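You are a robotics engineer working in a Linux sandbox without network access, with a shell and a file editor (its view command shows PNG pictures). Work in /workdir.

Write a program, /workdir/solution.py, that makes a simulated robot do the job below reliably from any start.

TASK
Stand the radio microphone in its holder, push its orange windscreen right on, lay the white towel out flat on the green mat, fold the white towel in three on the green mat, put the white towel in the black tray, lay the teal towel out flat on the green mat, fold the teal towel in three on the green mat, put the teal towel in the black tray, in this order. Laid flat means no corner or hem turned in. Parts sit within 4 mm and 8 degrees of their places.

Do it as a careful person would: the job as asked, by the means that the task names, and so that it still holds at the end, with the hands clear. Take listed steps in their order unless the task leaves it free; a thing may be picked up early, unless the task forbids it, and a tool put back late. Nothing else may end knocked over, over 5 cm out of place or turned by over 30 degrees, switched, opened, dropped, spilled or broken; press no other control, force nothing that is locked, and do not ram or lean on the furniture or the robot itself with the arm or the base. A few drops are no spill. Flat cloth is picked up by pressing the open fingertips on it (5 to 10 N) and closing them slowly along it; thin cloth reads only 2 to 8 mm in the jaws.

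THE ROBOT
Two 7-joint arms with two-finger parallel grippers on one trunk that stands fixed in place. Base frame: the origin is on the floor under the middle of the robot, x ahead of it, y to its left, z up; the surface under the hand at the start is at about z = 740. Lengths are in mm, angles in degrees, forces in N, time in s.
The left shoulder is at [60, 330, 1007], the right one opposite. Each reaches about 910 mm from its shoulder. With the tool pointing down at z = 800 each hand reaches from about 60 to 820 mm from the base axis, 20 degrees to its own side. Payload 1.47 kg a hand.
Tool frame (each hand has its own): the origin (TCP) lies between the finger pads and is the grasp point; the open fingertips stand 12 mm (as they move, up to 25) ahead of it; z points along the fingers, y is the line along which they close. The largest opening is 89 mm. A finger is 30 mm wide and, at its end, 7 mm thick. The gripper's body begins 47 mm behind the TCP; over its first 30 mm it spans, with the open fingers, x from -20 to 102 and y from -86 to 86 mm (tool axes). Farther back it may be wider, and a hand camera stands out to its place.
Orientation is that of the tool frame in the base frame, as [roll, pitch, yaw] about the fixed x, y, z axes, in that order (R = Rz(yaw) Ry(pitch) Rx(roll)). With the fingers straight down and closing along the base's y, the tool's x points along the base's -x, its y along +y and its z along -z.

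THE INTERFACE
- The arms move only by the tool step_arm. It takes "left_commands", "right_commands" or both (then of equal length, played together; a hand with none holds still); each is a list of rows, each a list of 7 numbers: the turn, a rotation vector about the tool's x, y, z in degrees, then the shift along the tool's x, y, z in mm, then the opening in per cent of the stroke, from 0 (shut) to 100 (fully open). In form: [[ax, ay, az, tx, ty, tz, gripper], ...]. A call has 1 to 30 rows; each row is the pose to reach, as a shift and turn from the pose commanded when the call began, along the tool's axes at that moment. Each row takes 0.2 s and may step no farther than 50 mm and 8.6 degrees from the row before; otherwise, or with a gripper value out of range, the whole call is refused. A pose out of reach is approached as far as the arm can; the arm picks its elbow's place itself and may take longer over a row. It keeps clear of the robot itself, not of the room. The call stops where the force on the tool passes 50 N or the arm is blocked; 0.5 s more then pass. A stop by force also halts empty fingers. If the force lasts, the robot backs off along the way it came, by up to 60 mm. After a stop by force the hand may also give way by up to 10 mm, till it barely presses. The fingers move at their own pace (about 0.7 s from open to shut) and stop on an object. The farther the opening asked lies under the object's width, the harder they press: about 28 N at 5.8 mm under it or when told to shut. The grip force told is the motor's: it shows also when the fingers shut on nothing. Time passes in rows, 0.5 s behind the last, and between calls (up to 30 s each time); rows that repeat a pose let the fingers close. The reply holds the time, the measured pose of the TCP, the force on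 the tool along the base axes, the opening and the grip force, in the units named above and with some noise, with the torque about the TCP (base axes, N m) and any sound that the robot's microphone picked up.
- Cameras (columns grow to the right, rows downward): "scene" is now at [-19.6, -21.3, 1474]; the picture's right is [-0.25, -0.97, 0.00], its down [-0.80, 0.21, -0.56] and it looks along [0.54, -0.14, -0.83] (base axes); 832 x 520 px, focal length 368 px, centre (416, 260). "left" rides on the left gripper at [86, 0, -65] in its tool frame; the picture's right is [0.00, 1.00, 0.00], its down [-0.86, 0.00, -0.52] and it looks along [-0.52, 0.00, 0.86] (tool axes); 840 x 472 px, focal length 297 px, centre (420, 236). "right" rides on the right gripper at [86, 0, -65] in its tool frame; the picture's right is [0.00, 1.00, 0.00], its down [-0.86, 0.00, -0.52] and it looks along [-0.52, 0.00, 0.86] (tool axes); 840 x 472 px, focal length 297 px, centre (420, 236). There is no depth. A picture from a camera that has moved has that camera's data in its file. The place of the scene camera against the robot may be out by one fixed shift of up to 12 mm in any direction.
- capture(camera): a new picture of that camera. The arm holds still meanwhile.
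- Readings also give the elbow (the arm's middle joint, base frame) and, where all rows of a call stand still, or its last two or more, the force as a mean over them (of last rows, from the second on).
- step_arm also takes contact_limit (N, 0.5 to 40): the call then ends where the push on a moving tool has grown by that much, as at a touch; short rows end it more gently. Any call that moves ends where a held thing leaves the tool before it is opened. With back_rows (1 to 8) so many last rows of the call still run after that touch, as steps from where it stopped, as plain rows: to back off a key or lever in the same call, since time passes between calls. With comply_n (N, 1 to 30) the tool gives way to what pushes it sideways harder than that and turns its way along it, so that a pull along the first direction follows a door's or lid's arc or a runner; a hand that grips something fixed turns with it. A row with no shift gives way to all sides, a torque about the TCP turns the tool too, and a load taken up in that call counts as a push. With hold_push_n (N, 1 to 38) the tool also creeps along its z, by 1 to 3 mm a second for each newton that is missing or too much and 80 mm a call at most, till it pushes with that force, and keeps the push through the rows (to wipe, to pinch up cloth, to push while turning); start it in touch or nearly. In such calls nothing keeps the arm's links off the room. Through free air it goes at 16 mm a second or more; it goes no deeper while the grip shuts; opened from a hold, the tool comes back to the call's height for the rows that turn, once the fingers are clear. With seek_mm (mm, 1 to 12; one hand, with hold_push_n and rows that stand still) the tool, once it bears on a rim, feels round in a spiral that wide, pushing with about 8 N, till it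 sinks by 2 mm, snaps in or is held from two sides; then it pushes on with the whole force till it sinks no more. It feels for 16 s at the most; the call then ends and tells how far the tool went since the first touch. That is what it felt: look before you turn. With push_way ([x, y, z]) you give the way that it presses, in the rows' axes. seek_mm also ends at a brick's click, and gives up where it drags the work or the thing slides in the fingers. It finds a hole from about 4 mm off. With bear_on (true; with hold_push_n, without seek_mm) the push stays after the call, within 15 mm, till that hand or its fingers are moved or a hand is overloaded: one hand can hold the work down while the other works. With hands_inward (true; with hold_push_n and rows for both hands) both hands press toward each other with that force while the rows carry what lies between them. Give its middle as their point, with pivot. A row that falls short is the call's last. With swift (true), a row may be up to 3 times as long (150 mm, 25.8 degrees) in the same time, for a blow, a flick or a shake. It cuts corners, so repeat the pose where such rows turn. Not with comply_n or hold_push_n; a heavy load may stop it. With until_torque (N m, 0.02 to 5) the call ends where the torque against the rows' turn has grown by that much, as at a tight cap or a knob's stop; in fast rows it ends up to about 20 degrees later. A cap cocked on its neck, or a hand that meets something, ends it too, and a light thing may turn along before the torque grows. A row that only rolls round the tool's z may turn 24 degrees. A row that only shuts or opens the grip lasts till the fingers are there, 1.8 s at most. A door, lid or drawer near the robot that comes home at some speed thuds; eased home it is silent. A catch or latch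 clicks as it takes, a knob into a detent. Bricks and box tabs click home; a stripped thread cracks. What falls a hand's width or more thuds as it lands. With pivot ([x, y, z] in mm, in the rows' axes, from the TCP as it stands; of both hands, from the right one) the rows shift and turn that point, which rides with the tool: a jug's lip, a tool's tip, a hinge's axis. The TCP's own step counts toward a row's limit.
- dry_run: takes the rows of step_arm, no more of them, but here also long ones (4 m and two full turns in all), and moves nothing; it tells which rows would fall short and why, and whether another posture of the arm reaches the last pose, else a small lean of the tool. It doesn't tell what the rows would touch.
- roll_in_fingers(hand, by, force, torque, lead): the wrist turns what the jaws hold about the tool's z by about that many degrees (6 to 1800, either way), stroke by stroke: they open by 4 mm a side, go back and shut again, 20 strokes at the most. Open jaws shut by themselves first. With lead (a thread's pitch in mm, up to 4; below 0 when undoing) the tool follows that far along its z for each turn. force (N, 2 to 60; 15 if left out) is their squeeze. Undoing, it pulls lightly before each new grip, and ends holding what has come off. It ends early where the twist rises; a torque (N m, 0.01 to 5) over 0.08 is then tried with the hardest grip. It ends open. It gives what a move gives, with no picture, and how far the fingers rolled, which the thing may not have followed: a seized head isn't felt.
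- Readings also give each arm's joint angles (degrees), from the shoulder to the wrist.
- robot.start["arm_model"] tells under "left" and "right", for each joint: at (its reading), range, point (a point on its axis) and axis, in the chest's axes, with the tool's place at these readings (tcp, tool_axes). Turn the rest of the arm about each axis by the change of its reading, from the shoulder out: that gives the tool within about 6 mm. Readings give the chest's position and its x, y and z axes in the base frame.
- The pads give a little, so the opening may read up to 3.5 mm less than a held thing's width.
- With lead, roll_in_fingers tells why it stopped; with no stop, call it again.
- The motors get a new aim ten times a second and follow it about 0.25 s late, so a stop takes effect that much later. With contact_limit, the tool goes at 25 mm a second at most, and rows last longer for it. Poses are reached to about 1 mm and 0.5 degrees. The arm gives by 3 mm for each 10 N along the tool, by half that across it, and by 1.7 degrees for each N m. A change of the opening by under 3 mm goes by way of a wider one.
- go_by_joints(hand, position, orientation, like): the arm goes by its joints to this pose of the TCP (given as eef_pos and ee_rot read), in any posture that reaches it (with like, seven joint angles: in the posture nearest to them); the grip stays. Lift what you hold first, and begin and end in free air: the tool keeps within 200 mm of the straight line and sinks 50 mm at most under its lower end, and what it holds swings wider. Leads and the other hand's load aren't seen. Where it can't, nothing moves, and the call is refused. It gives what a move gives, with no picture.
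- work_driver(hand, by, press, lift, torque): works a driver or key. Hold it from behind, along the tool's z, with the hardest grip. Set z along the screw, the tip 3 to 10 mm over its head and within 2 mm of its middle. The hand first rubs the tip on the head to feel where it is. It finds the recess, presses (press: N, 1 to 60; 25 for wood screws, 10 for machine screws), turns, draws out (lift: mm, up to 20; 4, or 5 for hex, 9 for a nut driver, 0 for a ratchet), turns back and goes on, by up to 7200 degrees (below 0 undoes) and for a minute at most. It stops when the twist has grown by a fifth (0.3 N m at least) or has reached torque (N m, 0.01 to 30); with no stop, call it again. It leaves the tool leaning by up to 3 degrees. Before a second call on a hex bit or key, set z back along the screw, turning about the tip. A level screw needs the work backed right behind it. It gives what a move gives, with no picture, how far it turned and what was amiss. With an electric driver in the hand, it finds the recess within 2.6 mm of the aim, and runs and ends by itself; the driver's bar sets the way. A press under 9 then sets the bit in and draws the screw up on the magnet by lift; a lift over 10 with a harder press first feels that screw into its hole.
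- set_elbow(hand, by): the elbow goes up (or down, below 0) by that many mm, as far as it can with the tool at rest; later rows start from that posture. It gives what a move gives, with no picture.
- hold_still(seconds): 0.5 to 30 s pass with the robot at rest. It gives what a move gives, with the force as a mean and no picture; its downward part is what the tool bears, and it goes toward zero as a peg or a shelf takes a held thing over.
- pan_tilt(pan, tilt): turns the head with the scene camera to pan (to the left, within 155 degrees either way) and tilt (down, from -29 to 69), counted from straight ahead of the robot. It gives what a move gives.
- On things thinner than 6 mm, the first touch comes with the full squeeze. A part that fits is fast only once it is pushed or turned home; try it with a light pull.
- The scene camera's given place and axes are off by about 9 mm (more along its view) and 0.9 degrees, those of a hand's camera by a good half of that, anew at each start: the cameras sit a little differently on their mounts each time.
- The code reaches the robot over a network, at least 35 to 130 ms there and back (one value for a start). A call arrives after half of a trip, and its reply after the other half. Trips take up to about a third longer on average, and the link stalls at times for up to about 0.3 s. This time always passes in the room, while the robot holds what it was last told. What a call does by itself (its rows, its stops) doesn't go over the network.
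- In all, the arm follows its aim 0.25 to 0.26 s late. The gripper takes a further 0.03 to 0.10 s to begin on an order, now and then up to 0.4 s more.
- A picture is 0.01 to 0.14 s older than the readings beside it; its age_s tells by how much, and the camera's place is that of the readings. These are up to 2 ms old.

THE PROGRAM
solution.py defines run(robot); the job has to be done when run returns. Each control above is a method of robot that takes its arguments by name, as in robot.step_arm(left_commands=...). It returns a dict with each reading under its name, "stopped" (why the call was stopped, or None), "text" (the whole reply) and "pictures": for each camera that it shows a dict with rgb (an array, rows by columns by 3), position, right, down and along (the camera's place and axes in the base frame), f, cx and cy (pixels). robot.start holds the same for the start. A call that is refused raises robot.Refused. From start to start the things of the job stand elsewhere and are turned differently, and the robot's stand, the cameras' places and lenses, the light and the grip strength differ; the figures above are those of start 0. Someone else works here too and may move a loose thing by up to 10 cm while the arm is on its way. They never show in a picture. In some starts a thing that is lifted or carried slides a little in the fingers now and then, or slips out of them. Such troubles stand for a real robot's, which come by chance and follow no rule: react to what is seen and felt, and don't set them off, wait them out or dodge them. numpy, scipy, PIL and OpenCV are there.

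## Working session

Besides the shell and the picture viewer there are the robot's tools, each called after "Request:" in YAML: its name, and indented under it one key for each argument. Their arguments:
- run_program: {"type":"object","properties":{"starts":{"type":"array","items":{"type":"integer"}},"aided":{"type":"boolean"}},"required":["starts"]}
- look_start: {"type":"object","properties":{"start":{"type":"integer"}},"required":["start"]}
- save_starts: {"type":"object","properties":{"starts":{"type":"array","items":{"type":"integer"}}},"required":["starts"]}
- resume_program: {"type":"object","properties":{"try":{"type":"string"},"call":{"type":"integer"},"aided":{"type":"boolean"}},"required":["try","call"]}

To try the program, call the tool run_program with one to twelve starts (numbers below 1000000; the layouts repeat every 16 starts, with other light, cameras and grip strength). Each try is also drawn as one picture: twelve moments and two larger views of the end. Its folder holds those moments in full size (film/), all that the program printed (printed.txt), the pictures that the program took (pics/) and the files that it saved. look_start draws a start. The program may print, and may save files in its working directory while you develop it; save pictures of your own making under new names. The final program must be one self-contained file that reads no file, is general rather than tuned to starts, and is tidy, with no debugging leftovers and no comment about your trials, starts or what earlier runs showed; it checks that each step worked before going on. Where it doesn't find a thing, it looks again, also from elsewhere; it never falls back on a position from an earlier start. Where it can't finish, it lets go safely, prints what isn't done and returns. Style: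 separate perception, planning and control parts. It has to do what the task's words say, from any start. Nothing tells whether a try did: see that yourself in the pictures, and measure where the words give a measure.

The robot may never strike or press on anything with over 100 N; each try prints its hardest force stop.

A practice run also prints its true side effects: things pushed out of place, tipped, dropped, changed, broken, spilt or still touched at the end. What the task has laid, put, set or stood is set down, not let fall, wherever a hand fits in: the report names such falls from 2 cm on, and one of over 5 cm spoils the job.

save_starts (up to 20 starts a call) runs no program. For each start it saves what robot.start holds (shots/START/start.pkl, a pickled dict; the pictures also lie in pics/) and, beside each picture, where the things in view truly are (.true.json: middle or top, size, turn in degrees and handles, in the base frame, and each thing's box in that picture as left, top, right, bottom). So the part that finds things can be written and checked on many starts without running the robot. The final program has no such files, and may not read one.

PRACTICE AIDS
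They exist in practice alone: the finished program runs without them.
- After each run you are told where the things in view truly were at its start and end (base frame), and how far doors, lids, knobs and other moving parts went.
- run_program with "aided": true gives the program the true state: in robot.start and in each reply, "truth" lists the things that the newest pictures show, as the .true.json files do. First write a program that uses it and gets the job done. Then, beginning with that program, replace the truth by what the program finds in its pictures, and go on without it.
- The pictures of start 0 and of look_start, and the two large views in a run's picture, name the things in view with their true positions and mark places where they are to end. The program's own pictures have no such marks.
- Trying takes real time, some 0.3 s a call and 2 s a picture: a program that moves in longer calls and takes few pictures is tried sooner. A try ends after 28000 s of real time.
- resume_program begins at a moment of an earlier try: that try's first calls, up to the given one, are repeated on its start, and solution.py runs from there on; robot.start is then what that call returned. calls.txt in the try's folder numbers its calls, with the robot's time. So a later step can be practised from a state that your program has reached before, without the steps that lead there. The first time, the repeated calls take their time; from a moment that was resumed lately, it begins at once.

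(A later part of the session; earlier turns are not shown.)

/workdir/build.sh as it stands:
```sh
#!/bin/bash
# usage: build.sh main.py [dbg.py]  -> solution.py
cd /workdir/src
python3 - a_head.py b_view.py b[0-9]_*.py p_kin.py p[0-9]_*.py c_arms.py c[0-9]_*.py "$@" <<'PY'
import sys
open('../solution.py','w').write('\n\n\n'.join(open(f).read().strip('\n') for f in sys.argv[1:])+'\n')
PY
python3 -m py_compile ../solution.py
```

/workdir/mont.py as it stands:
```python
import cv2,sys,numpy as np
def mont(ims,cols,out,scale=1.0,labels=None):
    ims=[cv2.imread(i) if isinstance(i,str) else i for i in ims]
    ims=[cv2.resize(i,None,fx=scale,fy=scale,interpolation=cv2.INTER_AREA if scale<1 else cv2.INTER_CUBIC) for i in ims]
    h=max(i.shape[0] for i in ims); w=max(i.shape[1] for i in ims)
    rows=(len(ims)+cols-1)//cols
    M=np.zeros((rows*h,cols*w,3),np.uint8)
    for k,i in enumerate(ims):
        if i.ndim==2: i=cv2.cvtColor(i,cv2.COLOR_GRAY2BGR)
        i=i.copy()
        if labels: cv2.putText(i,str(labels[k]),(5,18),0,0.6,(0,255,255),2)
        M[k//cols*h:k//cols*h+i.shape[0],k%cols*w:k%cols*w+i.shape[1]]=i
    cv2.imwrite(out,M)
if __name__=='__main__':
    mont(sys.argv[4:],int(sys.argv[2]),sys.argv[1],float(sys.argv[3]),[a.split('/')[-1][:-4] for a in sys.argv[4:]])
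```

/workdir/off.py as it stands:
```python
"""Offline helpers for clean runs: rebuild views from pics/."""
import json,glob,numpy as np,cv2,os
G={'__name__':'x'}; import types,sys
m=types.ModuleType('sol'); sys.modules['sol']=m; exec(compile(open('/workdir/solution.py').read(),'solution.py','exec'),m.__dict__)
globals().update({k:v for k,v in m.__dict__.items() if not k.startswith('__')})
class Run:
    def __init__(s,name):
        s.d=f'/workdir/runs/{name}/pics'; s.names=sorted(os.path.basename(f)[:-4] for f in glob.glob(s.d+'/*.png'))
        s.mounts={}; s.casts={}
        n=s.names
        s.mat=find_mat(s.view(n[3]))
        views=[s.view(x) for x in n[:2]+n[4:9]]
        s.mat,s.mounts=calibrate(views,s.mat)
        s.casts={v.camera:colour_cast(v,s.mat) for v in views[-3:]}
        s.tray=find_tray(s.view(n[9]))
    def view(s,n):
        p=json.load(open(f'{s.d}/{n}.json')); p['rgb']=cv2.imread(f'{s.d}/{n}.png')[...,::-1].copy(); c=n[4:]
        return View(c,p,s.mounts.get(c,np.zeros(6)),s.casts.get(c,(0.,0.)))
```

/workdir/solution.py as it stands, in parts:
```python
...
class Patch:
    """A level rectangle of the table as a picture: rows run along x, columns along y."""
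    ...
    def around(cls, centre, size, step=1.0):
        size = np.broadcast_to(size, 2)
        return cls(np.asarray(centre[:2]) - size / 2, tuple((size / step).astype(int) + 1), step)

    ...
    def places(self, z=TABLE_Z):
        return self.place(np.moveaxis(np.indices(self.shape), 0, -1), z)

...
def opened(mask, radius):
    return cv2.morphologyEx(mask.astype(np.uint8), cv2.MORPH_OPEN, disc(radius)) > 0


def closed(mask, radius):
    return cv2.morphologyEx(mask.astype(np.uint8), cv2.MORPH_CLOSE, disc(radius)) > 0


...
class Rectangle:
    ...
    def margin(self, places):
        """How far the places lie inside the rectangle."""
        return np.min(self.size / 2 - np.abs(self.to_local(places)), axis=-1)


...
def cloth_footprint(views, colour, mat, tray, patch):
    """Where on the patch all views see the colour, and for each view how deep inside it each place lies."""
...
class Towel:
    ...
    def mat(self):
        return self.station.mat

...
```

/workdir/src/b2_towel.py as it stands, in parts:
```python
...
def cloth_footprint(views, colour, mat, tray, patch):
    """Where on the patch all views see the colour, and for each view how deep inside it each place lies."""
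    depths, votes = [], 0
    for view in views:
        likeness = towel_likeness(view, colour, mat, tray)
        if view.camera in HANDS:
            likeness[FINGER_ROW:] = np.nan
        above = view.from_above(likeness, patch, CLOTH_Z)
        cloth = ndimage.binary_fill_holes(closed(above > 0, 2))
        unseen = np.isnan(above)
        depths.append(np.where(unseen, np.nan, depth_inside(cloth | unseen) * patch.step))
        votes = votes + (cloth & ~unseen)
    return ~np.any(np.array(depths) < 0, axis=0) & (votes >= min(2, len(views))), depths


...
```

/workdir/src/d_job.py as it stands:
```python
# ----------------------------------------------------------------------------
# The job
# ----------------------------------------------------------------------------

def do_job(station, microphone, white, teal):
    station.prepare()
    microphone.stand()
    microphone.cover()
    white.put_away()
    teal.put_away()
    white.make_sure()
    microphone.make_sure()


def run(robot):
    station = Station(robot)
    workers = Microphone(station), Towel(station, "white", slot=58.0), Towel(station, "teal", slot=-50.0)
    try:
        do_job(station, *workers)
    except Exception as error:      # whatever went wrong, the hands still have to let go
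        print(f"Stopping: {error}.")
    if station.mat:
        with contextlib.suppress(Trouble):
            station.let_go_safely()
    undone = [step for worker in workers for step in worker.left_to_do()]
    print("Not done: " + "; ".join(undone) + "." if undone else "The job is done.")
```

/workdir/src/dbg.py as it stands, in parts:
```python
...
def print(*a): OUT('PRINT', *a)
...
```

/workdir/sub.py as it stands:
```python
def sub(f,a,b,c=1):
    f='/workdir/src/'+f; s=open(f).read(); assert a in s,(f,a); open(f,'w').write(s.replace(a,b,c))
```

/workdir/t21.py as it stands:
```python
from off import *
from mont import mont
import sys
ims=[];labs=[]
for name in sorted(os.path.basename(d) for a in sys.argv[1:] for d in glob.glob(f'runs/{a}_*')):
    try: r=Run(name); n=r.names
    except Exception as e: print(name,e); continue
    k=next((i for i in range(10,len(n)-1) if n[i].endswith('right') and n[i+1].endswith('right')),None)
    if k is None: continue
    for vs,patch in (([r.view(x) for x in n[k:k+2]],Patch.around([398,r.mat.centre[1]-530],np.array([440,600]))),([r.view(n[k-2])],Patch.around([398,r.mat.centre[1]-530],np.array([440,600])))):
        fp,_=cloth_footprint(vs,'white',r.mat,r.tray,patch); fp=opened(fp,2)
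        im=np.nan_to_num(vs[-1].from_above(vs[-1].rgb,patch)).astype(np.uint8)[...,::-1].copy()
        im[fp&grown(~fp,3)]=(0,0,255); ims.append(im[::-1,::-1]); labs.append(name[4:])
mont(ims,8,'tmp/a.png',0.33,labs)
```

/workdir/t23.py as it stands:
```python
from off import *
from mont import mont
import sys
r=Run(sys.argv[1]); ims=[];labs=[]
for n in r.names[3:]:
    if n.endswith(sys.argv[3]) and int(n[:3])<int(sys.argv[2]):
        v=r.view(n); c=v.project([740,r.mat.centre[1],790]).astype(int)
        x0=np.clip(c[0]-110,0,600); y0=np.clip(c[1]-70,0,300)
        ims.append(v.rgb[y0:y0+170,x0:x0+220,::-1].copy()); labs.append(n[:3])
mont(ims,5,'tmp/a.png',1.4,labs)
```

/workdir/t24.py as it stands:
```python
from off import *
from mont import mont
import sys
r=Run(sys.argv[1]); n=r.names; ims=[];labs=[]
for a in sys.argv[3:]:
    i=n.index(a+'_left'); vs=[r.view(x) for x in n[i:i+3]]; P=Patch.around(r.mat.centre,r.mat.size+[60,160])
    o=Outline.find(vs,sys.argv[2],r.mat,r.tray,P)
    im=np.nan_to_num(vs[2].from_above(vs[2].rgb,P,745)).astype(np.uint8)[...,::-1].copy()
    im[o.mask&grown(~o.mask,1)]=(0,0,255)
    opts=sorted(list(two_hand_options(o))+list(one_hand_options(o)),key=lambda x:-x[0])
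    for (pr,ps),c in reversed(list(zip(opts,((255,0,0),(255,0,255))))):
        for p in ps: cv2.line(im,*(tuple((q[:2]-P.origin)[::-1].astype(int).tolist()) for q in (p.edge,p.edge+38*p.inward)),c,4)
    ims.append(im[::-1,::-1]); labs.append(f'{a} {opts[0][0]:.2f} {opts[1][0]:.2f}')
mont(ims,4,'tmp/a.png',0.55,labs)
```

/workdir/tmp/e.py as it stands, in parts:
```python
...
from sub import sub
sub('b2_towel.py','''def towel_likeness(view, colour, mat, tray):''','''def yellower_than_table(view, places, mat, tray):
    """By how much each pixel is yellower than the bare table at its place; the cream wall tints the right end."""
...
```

View /workdir/tmp/a.png

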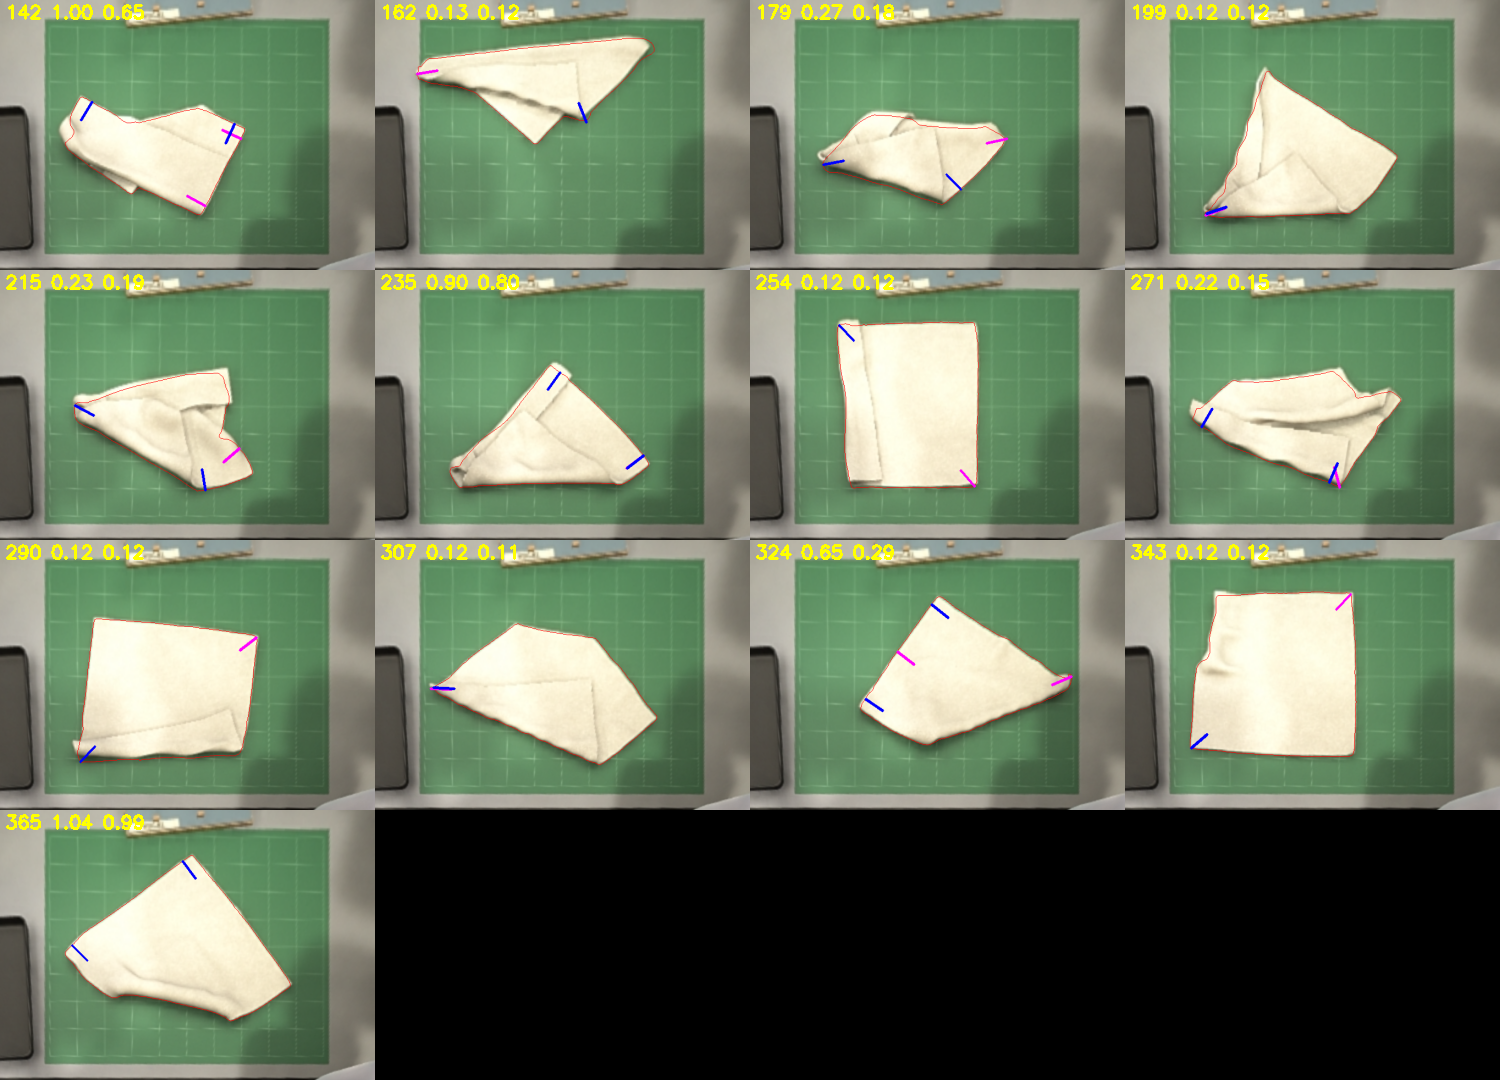

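```bash
cd /workdir && cat > t25.py <<'EOF'
from off import *
import sys
for name in sorted(os.path.basename(d) for a in sys.argv[1:] for d in glob.glob(f'runs/{a}*')):
    r=Run(name); n=r.names; out=[]; P=Patch.around(r.mat.centre,r.mat.size+[60,160]); on=r.mat.margin(P.places())>10; k=0
    for i in range(10,len(n)-2):
        if [x[4:] for x in n[i:i+3]]!=['left','right','scene'] or int(n[i][:3])<135: continue
        k+=1
        if k>8: break
        vs=[r.view(x) for x in n[i:i+3]]
        _,ds=cloth_footprint(vs,'white',r.mat,r.tray,P)
        out+=[n[i][:3]+v.camera[0] for v,d in zip(vs,ds) if (d[on]>0).mean()>.8]
    print(name,'whole mat taken for cloth in:',out)
EOF
(python3 t25.py 020 > tmp/c.txt & python3 t25.py 019 > tmp/d.txt; wait); cat tmp/c.txt tmp/d.txt | grep -v '\[\]'
cp solution_v1.py solution.py; echo old; (python3 t25.py 020 > tmp/c.txt & python3 t25.py 019 > tmp/d.txt; wait); cat tmp/c.txt tmp/d.txt | grep -v '\[\]'; cp solution_v2.py solution.py
```

```text
020_start113 whole mat taken for cloth in: ['140r', '160l', '160r', '176r', '192l', '192r', '223l', '223r', '250r', '266l', '266r', '285l', '285r']
020_start114 whole mat taken for cloth in: ['153r']
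020_start118 whole mat taken for cloth in: ['227r', '272r']
020_start120 whole mat taken for cloth in: ['162r', '162s', '179s', '199r', '215s', '254s', '271s']
020_start123 whole mat taken for cloth in: ['232s']
020_start125 whole mat taken for cloth in: ['139l', '143l', '169l', '187s', '209l']
019_start100 whole mat taken for cloth in: ['188s', '193s', '212s', '229s', '245s', '276s']
019_start103 whole mat taken for cloth in: ['172r']
019_start107 whole mat taken for cloth in: ['153l', '157l', '182l']
019_start109 whole mat taken for cloth in: ['206s', '226s']
019_start111 whole mat taken for cloth in: ['167s', '186s', '206s', '226s']
old
020_start113 whole mat taken for cloth in: ['176r']
020_start114 whole mat taken for cloth in: ['153r']
020_start120 whole mat taken for cloth in: ['162r', '199r']
```

```bash
cd /workdir && python3 - <<'EOF'
from sub import sub
sub('b2_towel.py','''        cloth = ndimage.binary_fill_holes(closed(above > 0, 2))
''','''        cloth = closed(above > 0, 2)
        cloth |= ndimage.binary_fill_holes(opened(cloth, 6))      # dark creases, but not the mat inside its pale rim
''')
EOF
./build.sh d_job.py; python3 lint.py; awk 'length>120' solution.py | wc -l
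(python3 t25.py 020 018 > tmp/c.txt & python3 t25.py 019 015 > tmp/d.txt; wait); cat tmp/c.txt tmp/d.txt | grep -c '\[\]';  cat tmp/c.txt tmp/d.txt | grep -v '\[\]'
python3 t21.py 019 020; python3 -c "
import cv2; a=cv2.imread('tmp/a.png'); cv2.imwrite('tmp/b.png',cv2.resize(a,None,fx=.8,fy=.8,interpolation=cv2.INTER_AREA))"
sed -i 's/,0.55,labs/,0.4,labs/; s/mont(ims,4/mont(ims,5/' t24.py; python3 t24.py 020_start120 white 162 179 199 215 254 271 290 307 324 343
```

```text
unused local onward hand
undefined top self
0
48
```

View /workdir/tmp/a.png

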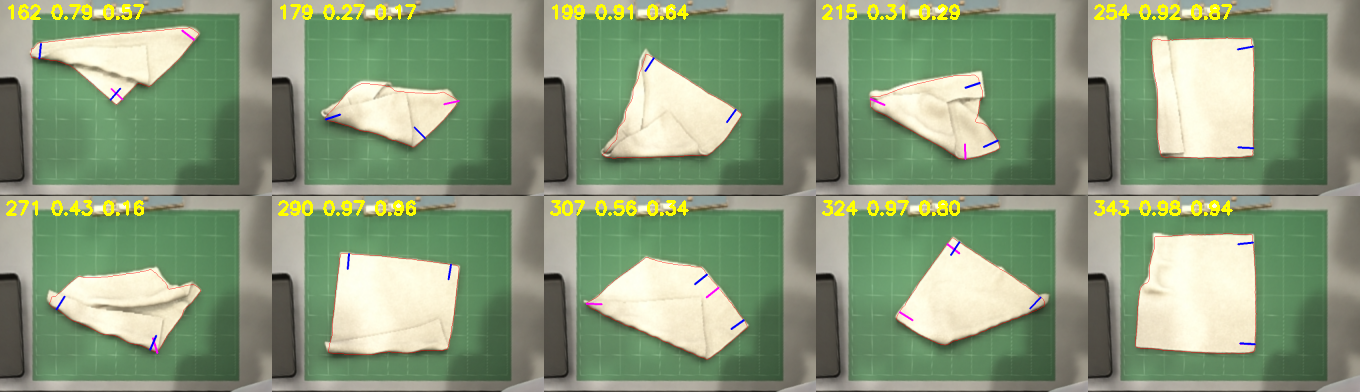

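View /workdir/tmp/b.png

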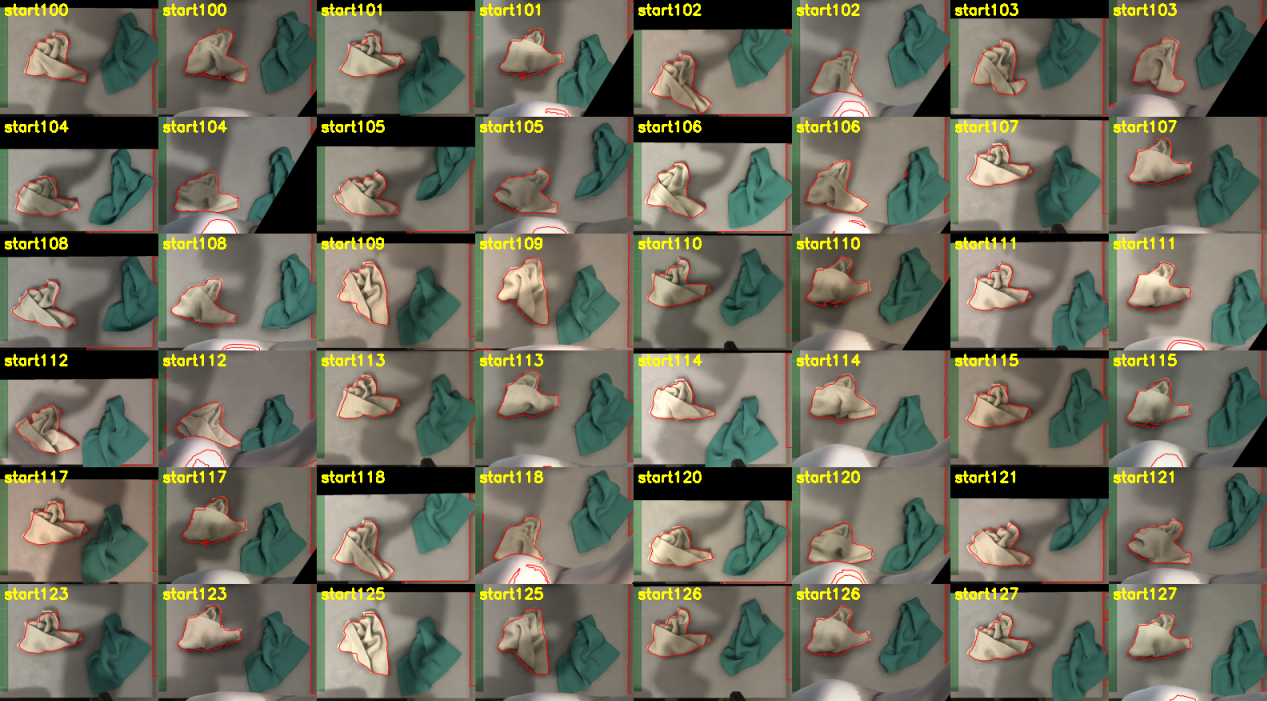

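```bash
cd /workdir && cp solution.py solution_v3.py; diff solution_v2.py solution.py
```

```text
459c459,460
<         cloth = ndimage.binary_fill_holes(closed(above > 0, 2))
---
>         cloth = closed(above > 0, 2)
>         cloth |= ndimage.binary_fill_holes(opened(cloth, 6))      # dark creases, but not the mat inside its pale rim
```

Request:
run_program:
  starts: [128,129,130,132,133,135,136,138,140,141,142,143]

```text
start 128: the program ran to its end; ended at 909 s after 515 calls; force stops 0; side effects: none; picture: runs/021_start128/film.png
truly, at the start (base frame, mm): microphone holder middle [769.0, -274.0, 775.0], turned 33.0 degrees; radio microphone middle [673.0, -230.0, 764.0], turned -163.0 degrees; foam windscreen middle [780.0, -15.0, 768.0], turned -12.0 degrees; white towel middle [321.0, -567.0, 760.0], its own corners [[411.0, -573.0, 754.0], [320.0, -543.0, 742.0], [364.0, -501.0, 759.0], [254.0, -696.0, 749.0]], 26% lying open; green mat top [425.0, -170.0, 740.0], turned 90.0 degrees; stage tray top [327.0, 257.0, 744.0], turned -89.0 degrees; teal towel middle [305.0, -814.0, 755.0], its own corners [[398.0, -857.0, 743.0], [323.0, -795.0, 742.0], [163.0, -715.0, 715.0], [284.0, -960.0, 743.0]], 47% lying open; vocal board middle [710.0, -219.0, 747.0], turned -73.0 degrees; black tray middle [327.0, 257.0, 752.0], turned -89.0 degrees
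truly, at the end (base frame, mm): microphone holder middle [769.0, -274.0, 775.0], turned 33.0 degrees; radio microphone middle [769.0, -274.0, 858.0], turned 4.0 degrees; foam windscreen middle [769.0, -274.0, 941.0], turned -32.0 degrees; white towel middle [383.0, 260.0, 753.0], its own corners [[340.0, 116.0, 760.0], [429.0, 117.0, 756.0], [419.0, 407.0, 752.0], [334.0, 405.0, 767.0]], 35% lying open; green mat top [425.0, -170.0, 740.0], turned 90.0 degrees; stage tray top [327.0, 257.0, 744.0], turned -89.0 degrees; teal towel middle [279.0, 260.0, 753.0], its own corners [[235.0, 114.0, 747.0], [221.0, 404.0, 765.0], [306.0, 407.0, 753.0], [330.0, 119.0, 757.0]], 35% lying open; black tray middle [327.0, 257.0, 752.0], turned -89.0 degrees
Putting away the teal towel: it does not lie as it should.
The job is done.

start 129: the program ran to its end; ended at 584 s after 361 calls; force stops 0; side effects: none; picture: runs/021_start129/film.png
truly, at the start (base frame, mm): microphone holder middle [760.0, -147.0, 775.0], turned -178.0 degrees; radio microphone middle [661.0, -58.0, 764.0], turned -177.0 degrees; foam windscreen middle [746.0, 51.0, 777.0], turned 30.0 degrees; white towel middle [432.0, -475.0, 763.0], its own corners [[520.0, -468.0, 766.0], [427.0, -446.0, 743.0], [468.0, -409.0, 776.0], [410.0, -614.0, 744.0]], 25% lying open; green mat top [425.0, -70.0, 740.0], turned 90.0 degrees; stage tray top [338.0, 416.0, 744.0], turned -91.0 degrees; teal towel middle [391.0, -767.0, 756.0], its own corners [[487.0, -790.0, 743.0], [404.0, -744.0, 742.0], [221.0, -697.0, 743.0], [409.0, -897.0, 764.0]], 46% lying open; black tray middle [338.0, 416.0, 752.0], turned -91.0 degrees; vocal board middle [700.0, -55.0, 747.0], turned -87.0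 degrees
truly, at the end (base frame, mm): microphone holder middle [760.0, -147.0, 775.0], turned -178.0 degrees; radio microphone middle [760.0, -147.0, 858.0], turned 7.0 degrees; foam windscreen middle [760.0, -147.0, 941.0], turned 14.0 degrees; white towel middle [392.0, 416.0, 753.0], its own corners [[348.0, 269.0, 766.0], [343.0, 561.0, 763.0], [432.0, 560.0, 754.0], [430.0, 269.0, 756.0]], 35% lying open; green mat top [425.0, -70.0, 740.0], turned 90.0 degrees; stage tray top [338.0, 416.0, 744.0], turned -91.0 degrees; teal towel middle [286.0, 416.0, 754.0], its own corners [[331.0, 278.0, 757.0], [251.0, 268.0, 766.0], [240.0, 559.0, 771.0], [323.0, 563.0, 752.0]], 34% lying open
Putting away the teal towel: it does not lie as it should.
The job is done.

start 130: the program ran to its end; ended at 106 s after 65 calls; force stops 0; side effects: none; picture: runs/021_start130/film.png
truly, at the start (base frame, mm): microphone holder middle [736.0, -153.0, 775.0], turned -86.0 degrees; radio microphone middle [666.0, -120.0, 764.0], turned 180.0 degrees; foam windscreen middle [830.0, -15.0, 765.0], turned -49.0 degrees; white towel middle [418.0, -517.0, 762.0], its own corners [[500.0, -508.0, 769.0], [415.0, -479.0, 742.0], [475.0, -439.0, 743.0], [370.0, -658.0, 750.0]], 26% lying open; green mat top [425.0, -120.0, 740.0], turned 90.0 degrees; stage tray top [384.0, 380.0, 744.0], turned -95.0 degrees; teal towel middle [309.0, -751.0, 754.0], its own corners [[393.0, -809.0, 743.0], [322.0, -743.0, 742.0], [168.0, -621.0, 739.0], [265.0, -895.0, 743.0]], 48% lying open; black tray middle [384.0, 380.0, 752.0], turned -95.0 degrees
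truly, at the end (base frame, mm): microphone holder middle [735.0, -153.0, 775.0], turned -86.0 degrees; radio microphone middle [734.0, -153.0, 858.0], turned 11.0 degrees; foam windscreen middle [944.0, -6.0, 765.0], turned -160.0 degrees; white towel middle [418.0, -517.0, 762.0], its own corners [[500.0, -508.0, 769.0], [415.0, -479.0, 742.0], [475.0, -439.0, 743.0], [370.0, -658.0, 750.0]], 26% lying open; green mat top [425.0, -120.0, 740.0], turned 90.0 degrees; stage tray top [384.0, 380.0, 744.0], turned -95.0 degrees; teal towel middle [309.0, -751.0, 754.0], its own corners [[393.0, -809.0, 743.0], [322.0, -743.0, 742.0], [168.0, -621.0, 739.0], [265.0, -895.0, 743.0]], 48% lying open
Setting up the microphone: the part has moved; trying again.
Stopping: no hand can bring the windscreen to the microphone.
Not done: push its windscreen on; lay the white towel out flat; fold the white towel in three; put the white towel in the tray; lay the teal towel out flat; fold the teal towel in three; put the teal towel in the tray.

start 132: the program ran to its end; ended at 568 s after 353 calls; force stops 0; side effects: none; picture: runs/021_start132/film.png
truly, at the start (base frame, mm): microphone holder middle [748.0, -143.0, 775.0], turned 87.0 degrees; radio microphone middle [655.0, -50.0, 764.0], turned 178.0 degrees; foam windscreen middle [724.0, 53.0, 777.0], turned -152.0 degrees; white towel middle [392.0, -494.0, 763.0], its own corners [[489.0, -501.0, 772.0], [398.0, -459.0, 742.0], [441.0, -430.0, 745.0], [307.0, -620.0, 747.0]], 27% lying open; green mat top [425.0, -70.0, 740.0], turned 90.0 degrees; stage tray top [338.0, 406.0, 744.0], turned -87.0 degrees; teal towel middle [434.0, -776.0, 756.0], its own corners [[525.0, -808.0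, 743.0], [446.0, -758.0, 743.0], [263.0, -706.0, 743.0], [450.0, -897.0, 772.0]], 45% lying open; black tray middle [338.0, 406.0, 752.0], turned -87.0 degrees
truly, at the end (base frame, mm): microphone holder middle [737.0, -139.0, 775.0], turned 87.0 degrees; radio microphone middle [737.0, -139.0, 858.0], turned 13.0 degrees; foam windscreen middle [737.0, -139.0, 941.0], turned -166.0 degrees; white towel middle [392.0, 409.0, 753.0], its own corners [[443.0, 272.0, 755.0], [361.0, 259.0, 763.0], [334.0, 548.0, 770.0], [419.0, 558.0, 752.0]], 35% lying open; green mat top [425.0, -70.0, 740.0], turned 90.0 degrees; stage tray top [338.0, 406.0, 744.0], turned -87.0 degrees; teal towel middle [285.0, 404.0, 755.0], its own corners [[331.0, 270.0, 768.0], [261.0, 256.0, 764.0], [232.0, 543.0, 771.0], [305.0, 554.0, 753.0]], 32% lying open
Laying out the white towel: the right hand does not hold the towel; trying again.
The job is done.

start 133: the program ran to its end; ended at 603 s after 362 calls; force stops 0; side effects: none; picture: runs/021_start133/film.png
truly, at the start (base frame, mm): microphone holder middle [738.0, -189.0, 775.0], turned -77.0 degrees; radio microphone middle [666.0, -117.0, 764.0], turned 166.0 degrees; foam windscreen middle [811.0, -82.0, 773.0], turned 159.0 degrees; white towel middle [400.0, -492.0, 763.0], its own corners [[481.0, -483.0, 767.0], [395.0, -467.0, 743.0], [450.0, -424.0, 766.0], [379.0, -630.0, 745.0]], 25% lying open; green mat top [425.0, -70.0, 740.0], turned 90.0 degrees; stage tray top [373.0, 439.0, 744.0], turned -106.0 degrees; teal towel middle [341.0, -711.0, 756.0], its own corners [[434.0, -751.0, 743.0], [360.0, -692.0, 742.0], [182.0, -614.0, 743.0], [330.0, -859.0, 743.0]], 47% lying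 open; black tray middle [373.0, 439.0, 752.0], turned -106.0 degrees
truly, at the end (base frame, mm): microphone holder middle [738.0, -189.0, 775.0], turned -77.0 degrees; radio microphone middle [738.0, -190.0, 858.0], turned 11.0 degrees; foam windscreen middle [738.0, -190.0, 941.0], turned 175.0 degrees; white towel middle [427.0, 423.0, 753.0], its own corners [[432.0, 273.0, 758.0], [350.0, 291.0, 762.0], [415.0, 575.0, 768.0], [498.0, 553.0, 753.0]], 35% lying open; green mat top [425.0, -70.0, 740.0], turned 90.0 degrees; stage tray top [373.0, 439.0, 744.0], turned -106.0 degrees; teal towel middle [325.0, 453.0, 753.0], its own corners [[396.0, 582.0, 754.0], [316.0, 606.0, 764.0], [249.0, 325.0, 760.0], [331.0, 302.0, 754.0]], 34% lying open
The job is done.

start 135: the program ran to its end; ended at 734 s after 447 calls; force stops 0; side effects: none; picture: runs/021_start135/film.png
truly, at the start (base frame, mm): microphone holder middle [762.0, -276.0, 775.0], turned -83.0 degrees; radio microphone middle [663.0, -160.0, 764.0], turned 175.0 degrees; foam windscreen middle [769.0, 49.0, 769.0], turned -90.0 degrees; white towel middle [355.0, -576.0, 762.0], its own corners [[464.0, -589.0, 758.0], [364.0, -542.0, 742.0], [415.0, -517.0, 748.0], [311.0, -686.0, 743.0]], 28% lying open; green mat top [425.0, -170.0, 740.0], turned 90.0 degrees; stage tray top [331.0, 279.0, 744.0], turned -91.0 degrees; teal towel middle [454.0, -820.0, 756.0], its own corners [[550.0, -845.0, 743.0], [467.0, -798.0, 742.0], [283.0, -750.0, 743.0], [472.0, -964.0, 743.0]], 45% lying open; black tray middle [331.0, 279.0, 752.0], turned -91.0 degrees
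truly, at the end (base frame, mm): microphone holder middle [739.0, -255.0, 775.0], turned -83.0 degrees; radio microphone middle [739.0, -254.0, 858.0], turned 5.0 degrees; foam windscreen middle [739.0, -254.0, 941.0], turned 112.0 degrees; white towel middle [385.0, 282.0, 754.0], its own corners [[430.0, 144.0, 756.0], [350.0, 135.0, 773.0], [338.0, 429.0, 769.0], [419.0, 433.0, 753.0]], 34% lying open; green mat top [425.0, -170.0, 740.0], turned 90.0 degrees; stage tray top [331.0, 280.0, 744.0], turned -91.0 degrees; teal towel middle [277.0, 285.0, 753.0], its own corners [[315.0, 430.0, 754.0], [321.0, 139.0, 758.0], [236.0, 138.0, 767.0], [226.0, 431.0, 762.0]], 34% lying open; black tray middle [331.0, 280.0, 752.0], turned -91.0 degrees
Laying out the teal towel: the left hand does not hold the towel; trying again.
The job is done.

start 136: the program ran to its end; ended at 908 s after 522 calls; force stops 0; side effects: none; picture: runs/021_start136/film.png
truly, at the start (base frame, mm): microphone holder middle [790.0, -213.0, 775.0], turned 111.0 degrees; radio microphone middle [670.0, -121.0, 764.0], turned -174.0 degrees; foam windscreen middle [725.0, -41.0, 777.0], turned -150.0 degrees; white towel middle [311.0, -509.0, 763.0], its own corners [[390.0, -497.0, 765.0], [307.0, -475.0, 742.0], [359.0, -436.0, 743.0], [272.0, -649.0, 747.0]], 25% lying open; green mat top [425.0, -120.0, 740.0], turned 90.0 degrees; stage tray top [333.0, 338.0, 744.0], turned -87.0 degrees; teal towel middle [358.0, -801.0, 756.0], its own corners [[458.0, -824.0, 743.0], [373.0, -776.0, 743.0], [222.0, -684.0, 746.0], [397.0, -887.0, 754.0]], 37% lying open; black tray middle [333.0, 338.0, 752.0], turned -87.0 degrees; vocal board middle [709.0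, -116.0, 747.0], turned -84.0 degrees
truly, at the end (base frame, mm): microphone holder middle [768.0, -199.0, 775.0], turned 117.0 degrees; radio microphone middle [768.0, -199.0, 858.0], turned 7.0 degrees; foam windscreen middle [768.0, -199.0, 941.0], turned -163.0 degrees; white towel middle [390.0, 347.0, 754.0], its own corners [[357.0, 201.0, 766.0], [438.0, 206.0, 758.0], [424.0, 487.0, 757.0], [351.0, 491.0, 766.0]], 33% lying open; green mat top [425.0, -120.0, 740.0], turned 90.0 degrees; stage tray top [333.0, 338.0, 744.0], turned -87.0 degrees; teal towel middle [280.0, 336.0, 754.0], its own corners [[335.0, 202.0, 754.0], [265.0, 184.0, 760.0], [227.0, 468.0, 775.0], [301.0, 485.0, 754.0]], 34% lying open; black tray middle [333.0, 338.0, 752.0], turned -87.0 degrees
Putting away the white towel: it does not lie as it should.
The job is done.

start 138: the program ran to its end; ended at 627 s after 366 calls; force stops 0; side effects: none; picture: runs/021_start138/film.png
truly, at the start (base frame, mm): microphone holder middle [749.0, -230.0, 773.0], turned 97.0 degrees; radio microphone middle [673.0, -89.0, 764.0], turned 170.0 degrees; foam windscreen middle [822.0, 53.0, 768.0], turned -152.0 degrees; white towel middle [340.0, -496.0, 762.0], its own corners [[443.0, -500.0, 746.0], [344.0, -468.0, 742.0], [383.0, -442.0, 750.0], [278.0, -623.0, 746.0]], 27% lying open; green mat top [425.0, -120.0, 740.0], turned 90.0 degrees; stage tray top [332.0, 360.0, 744.0], turned -91.0 degrees; teal towel middle [361.0, -809.0, 756.0], its own corners [[454.0, -850.0, 743.0], [372.0, -794.0, 742.0], [200.0, -714.0, 743.0], [354.0, -947.0, 759.0]], 47% lying open; vocal board middle [712.0, -96.0, 747.0], turned -100.0 degrees
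truly, at the end (base frame, mm): microphone holder middle [741.0, -266.0, 766.0], turned 97.0 degrees; radio microphone middle [741.0, -266.0, 849.0], turned 4.0 degrees; foam windscreen middle [741.0, -266.0, 932.0], turned -174.0 degrees; white towel middle [389.0, 361.0, 753.0], its own corners [[428.0, 216.0, 757.0], [348.0, 215.0, 759.0], [338.0, 505.0, 767.0], [427.0, 504.0, 755.0]], 35% lying open; green mat top [425.0, -120.0, 740.0], turned 90.0 degrees; stage tray top [332.0, 360.0, 744.0], turned -91.0 degrees; teal towel middle [281.0, 362.0, 753.0], its own corners [[316.0, 508.0, 756.0], [233.0, 508.0, 762.0], [240.0, 216.0, 764.0], [326.0, 218.0, 753.0]], 35% lying open
The job is done.

start 140: the program ran to its end; ended at 575 s after 356 calls; force stops 0; side effects: none; picture: runs/021_start140/film.png
truly, at the start (base frame, mm): microphone holder middle [737.0, -137.0, 774.0], turned 97.0 degrees; radio microphone middle [657.0, -18.0, 764.0], turned -177.0 degrees; foam windscreen middle [869.0, -26.0, 768.0], turned 103.0 degrees; white towel middle [342.0, -405.0, 764.0], its own corners [[441.0, -429.0, 747.0], [344.0, -376.0, 742.0], [403.0, -354.0, 760.0], [277.0, -535.0, 746.0]], 26% lying open; green mat top [425.0, -20.0, 740.0], turned 90.0 degrees; stage tray top [415.0, 493.0, 744.0], turned -87.0 degrees; teal towel middle [389.0, -743.0, 757.0], its own corners [[490.0, -763.0, 743.0], [407.0, -715.0, 743.0], [252.0, -635.0, 752.0], [391.0, -847.0, 790.0]], 39% lying open; blue t-shirt middle [795.0, -514.0, 800.0], its own corners (two of the hem, then the upper outer ends) [[705.0, -489.0, 746.0], [752.0, -505.0, 745.0], [689.0, -536.0, 760.0], [722.0, -553.0, 745.0]], the middle of its top edge [828.0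, -533.0, 842.0], 9% lying open; laundry tub middle [785.0, -513.0, 780.0], turned -90.0 degrees; black tray middle [415.0, 493.0, 752.0], turned -87.0 degrees
truly, at the end (base frame, mm): microphone holder middle [748.0, -174.0, 766.0], turned 97.0 degrees; radio microphone middle [748.0, -174.0, 849.0], turned 4.0 degrees; foam windscreen middle [748.0, -174.0, 932.0], turned 95.0 degrees; white towel middle [470.0, 495.0, 754.0], its own corners [[438.0, 349.0, 770.0], [518.0, 354.0, 759.0], [498.0, 645.0, 753.0], [413.0, 637.0, 766.0]], 34% lying open; green mat top [425.0, -20.0, 740.0], turned 90.0 degrees; stage tray top [415.0, 493.0, 744.0], turned -87.0 degrees; teal towel middle [360.0, 489.0, 753.0], its own corners [[331.0, 341.0, 758.0], [300.0, 631.0, 762.0], [387.0, 635.0, 755.0], [415.0, 345.0, 752.0]], 35% lying open
The job is done.

start 141: the program ran to its end; ended at 741 s after 430 calls; force stops 0; side effects: none; picture: runs/021_start141/film.png
truly, at the start (base frame, mm): microphone holder middle [798.0, -85.0, 773.0], turned -122.0 degrees; radio microphone middle [671.0, -11.0, 764.0], turned 177.0 degrees; foam windscreen middle [727.0, 168.0, 764.0], turned -53.0 degrees; white towel middle [404.0, -424.0, 762.0], its own corners [[506.0, -424.0, 761.0], [411.0, -390.0, 742.0], [479.0, -375.0, 757.0], [274.0, -517.0, 748.0]], 33% lying open; green mat top [425.0, -20.0, 740.0], turned 90.0 degrees; stage tray top [335.0, 430.0, 744.0], turned -90.0 degrees; teal towel middle [358.0, -650.0, 756.0], its own corners [[448.0, -686.0, 743.0], [375.0, -631.0, 743.0], [196.0, -567.0, 743.0], [354.0, -795.0, 743.0]], 45% lying open; vocal board middle [711.0, -12.0, 747.0], turned -93.0 degrees; black tray middle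 [335.0, 430.0, 752.0], turned -90.0 degrees
truly, at the end (base frame, mm): microphone holder middle [830.0, -82.0, 766.0], turned -125.0 degrees; radio microphone middle [829.0, -82.0, 849.0], turned 16.0 degrees; foam windscreen middle [829.0, -82.0, 932.0], turned 2.0 degrees; white towel middle [387.0, 431.0, 753.0], its own corners [[347.0, 288.0, 761.0], [435.0, 290.0, 754.0], [422.0, 576.0, 754.0], [335.0, 575.0, 765.0]], 35% lying open; green mat top [425.0, -20.0, 740.0], turned 90.0 degrees; stage tray top [335.0, 430.0, 744.0], turned -90.0 degrees; teal towel middle [280.0, 433.0, 754.0], its own corners [[241.0, 289.0, 762.0], [235.0, 577.0, 763.0], [317.0, 575.0, 756.0], [320.0, 296.0, 754.0]], 34% lying open; black tray middle [335.0, 430.0, 752.0], turned -90.0 degrees
The job is done.

start 142: the program ran to its end; ended at 607 s after 378 calls; force stops 0; side effects: none; picture: runs/021_start142/film.png
truly, at the start (base frame, mm): microphone holder middle [762.0, -209.0, 775.0], turned 68.0 degrees; radio microphone middle [653.0, -129.0, 764.0], turned -175.0 degrees; foam windscreen middle [848.0, -103.0, 768.0], turned 142.0 degrees; white towel middle [417.0, -500.0, 763.0], its own corners [[522.0, -518.0, 759.0], [412.0, -475.0, 742.0], [467.0, -426.0, 770.0], [401.0, -642.0, 745.0]], 27% lying open; green mat top [425.0, -120.0, 740.0], turned 90.0 degrees; stage tray top [448.0, 395.0, 744.0], turned -91.0 degrees; teal towel middle [425.0, -779.0, 756.0], its own corners [[509.0, -817.0, 743.0], [428.0, -770.0, 742.0], [291.0, -714.0, 743.0], [427.0, -918.0, 743.0]], 41% lying open; black tray middle [448.0, 395.0, 752.0], turned -91.0 degrees
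truly, at the end (base frame, mm): microphone holder middle [745.0, -203.0, 775.0], turned 68.0 degrees; radio microphone middle [745.0, -203.0, 858.0], turned 12.0 degrees; foam windscreen middle [745.0, -203.0, 941.0], turned 142.0 degrees; white towel middle [502.0, 397.0, 753.0], its own corners [[455.0, 253.0, 766.0], [455.0, 544.0, 762.0], [539.0, 546.0, 752.0], [541.0, 250.0, 756.0]], 35% lying open; green mat top [425.0, -120.0, 740.0], turned 90.0 degrees; stage tray top [448.0, 395.0, 744.0], turned -91.0 degrees; teal towel middle [394.0, 395.0, 753.0], its own corners [[346.0, 544.0, 763.0], [357.0, 247.0, 766.0], [437.0, 249.0, 756.0], [432.0, 543.0, 753.0]], 36% lying open; black tray middle [448.0, 395.0, 752.0], turned -91.0 degrees
The job is done.

start 143: the program ran to its end; ended at 710 s after 416 calls; force stops 0; side effects: none; picture: runs/021_start143/film.png
truly, at the start (base frame, mm): microphone holder middle [747.0, -134.0, 775.0], turned -104.0 degrees; radio microphone middle [652.0, -73.0, 764.0], turned 174.0 degrees; foam windscreen middle [784.0, 42.0, 773.0], turned 105.0 degrees; white towel middle [401.0, -469.0, 763.0], its own corners [[504.0, -487.0, 753.0], [396.0, -443.0, 743.0], [448.0, -399.0, 767.0], [375.0, -607.0, 747.0]], 27% lying open; green mat top [425.0, -70.0, 740.0], turned 90.0 degrees; stage tray top [396.0, 433.0, 744.0], turned -103.0 degrees; teal towel middle [334.0, -786.0, 756.0], its own corners [[429.0, -827.0, 743.0], [347.0, -773.0, 742.0], [175.0, -691.0, 743.0], [326.0, -897.0, 773.0]], 45% lying open; black tray middle [396.0, 433.0, 752.0], turned -103.0 degrees; vocal board middle [691.0, -77.0, 747.0], turned -96.0 degrees
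truly, at the end (base frame, mm): microphone holder middle [731.0, -136.0, 775.0], turned -103.0 degrees; radio microphone middle [730.0, -136.0, 858.0], turned 13.0 degrees; foam windscreen middle [730.0, -136.0, 941.0], turned 92.0 degrees; white towel middle [447.0, 424.0, 753.0], its own corners [[375.0, 289.0, 769.0], [431.0, 574.0, 765.0], [514.0, 558.0, 752.0], [460.0, 276.0, 755.0]], 35% lying open; green mat top [425.0, -70.0, 740.0], turned 90.0 degrees; stage tray top [396.0, 433.0, 744.0], turned -103.0 degrees; teal towel middle [343.0, 451.0, 753.0], its own corners [[409.0, 587.0, 752.0], [354.0, 310.0, 753.0], [274.0, 315.0, 768.0], [329.0, 597.0, 773.0]], 34% lying open; black tray middle [396.0, 433.0, 752.0], turned -103.0 degrees
The job is done.
```

```bash
cd /workdir; python3 t23.py 021_start130 185 scene; cp tmp/a.png tmp/b.png; ls runs/021_start130/pics | grep png | tr '\n' ' ' | sed 's/.png//g'; (python3 t22.py tmp/c.png 021_start12 021_start13[2-5] > tmp/c.txt & python3 t22.py tmp/d.png 021_start13[6-9] 021_start14 > tmp/d.txt; wait); echo; cat tmp/c.txt tmp/d.txt | sed -E '/start(128|129|136)/!s/ [0-9]{3}([wt])/ \1/g'
```

```text
000_left 000_right 000_scene 006_scene 007_left 008_right 011_left 012_right 014_scene 015_scene 018_left 019_right 020_scene 025_left 026_right 027_scene 035_left 036_right 038_scene 043_left 044_right 045_scene 060_left 061_right 062_scene 075_left 076_right 077_scene 
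start128 116w(0.58) 137w(0.72) 160w1(0.99 297x299/8) 176w2(0.68 203x300/3) 192w3(0.34 101x299/5) 247t(0.45 156x258/55) 266t(0.87) 287t1(0.99 296x298/6) 303t2(0.67 201x298/3) 319t(0.33 100x284/18) 324t(0.33) 342t3(0.34 102x294/6) 359t3(0.34 106x292/6) 377t3(0.33 102x290/9) 393t3(0.33 101x294/9) 411t(0.43 132x294/24) 429t(0.45) 447t(0.43) 464t(0.55) 482t1(0.97 294x296/6) 497t2(0.69 207x297/7) 512t3(0.33 101x295/4)
start129 119w(0.40) 140w(0.67) 160w1(0.99 297x299/4) 176w2(0.68 204x298/5) 192w3(0.34 102x296/5) 248t(0.42 121x330/48) 267t(0.94 295x288/34) 286t1(0.98 296x295/5) 301t(0.60 180x299/6) 306t(0.60) 325t1(0.99 296x299/6) 341t2(0.65 193x299/4) 356t3(0.30 92x294/7)
start132 w(0.84) w1(0.99 297x299/5) w2(0.67 200x299/6) w3(0.32 97x298/6) t(0.51 134x341/47) t(0.96 293x293/11) t1(0.98 297x297/5) t2(0.64 192x296/7) t3(0.31 94x295/17)
start133 w(0.46) w(0.45) w1(0.96 294x293/8) w2(0.67 203x296/8) w3(0.33 101x293/10) t(0.39 138x268/50) t(0.48) t(0.80) t1(0.98 296x297/7) t2(0.66 200x296/6) t3(0.32 98x290/5)
start135 w(0.47) w(0.56) w(0.95 290x296/26) w1(0.98 295x297/7) w2(0.66 197x298/3) w3(0.31 94x296/5) t(0.41 113x344/26) t(0.21) t(0.40) t(0.47) t1(0.98 296x296/5) t2(0.66 202x294/6) t3(0.32 99x293/8)
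start136 140w(0.47) 159w(0.56) 179w(0.57) 199w(0.59) 219w(0.60) 237w(0.49) 256w(0.44) 275w(0.50) 294w(0.49) 310w(0.46) 330w(0.47) 347w(0.39) 352w(0.39) 371w(0.67) 390w1(0.97 292x297/6) 405w2(0.64 194x296/4) 420w3(0.33 100x295/5) 473t(0.46 127x329/46) 491t1(0.97 295x296/7) 506t2(0.63 193x294/7) 521t3(0.32 98x291/4)
start138 w(0.44) w(0.43) w1(0.98 296x297/6) w2(0.68 206x297/7) w3(0.34 103x296/5) t(0.46 130x311/36) t(0.57) t(0.86) t1(0.99 298x298/5) t2(0.66 201x297/4) t3(0.32 99x293/7)
start140 w(0.44) w(0.50) w1(0.98 296x297/4) w2(0.66 197x298/4) w3(0.31 94x296/4) t(0.51 152x318/70) t1(0.98 297x295/5) t2(0.66 200x294/5) t3(0.32 96x293/8)
start141 w(0.65) w(0.68) w1(0.99 298x297/4) w2(0.66 200x296/4) w3(0.32 97x294/4) t(0.33 99x293/28) t(0.33) t(0.37) t(0.39) t(0.95 293x294/24) t1(0.98 296x298/4) t2(0.67 201x297/5) t3(0.32 97x292/9)
start142 w(0.47) w2(0.64 194x296/9) w1(0.98 296x296/5) w2(0.66 199x297/4) w3(0.32 96x297/5) t(0.45 149x285/49) t(0.90) t1(0.98 297x295/5) t2(0.65 199x295/3) t3(0.32 96x293/7)
start143 w(0.45) w(0.50) w(0.49) w(0.57) w1(1.00 298x299/4) w2(0.68 204x299/4) w3(0.33 97x298/4) t(0.23 144x125/46) t(0.43) t(0.63) t1(0.98 296x297/6) t2(0.66 198x299/6) t3(0.31 94x295/6)
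```

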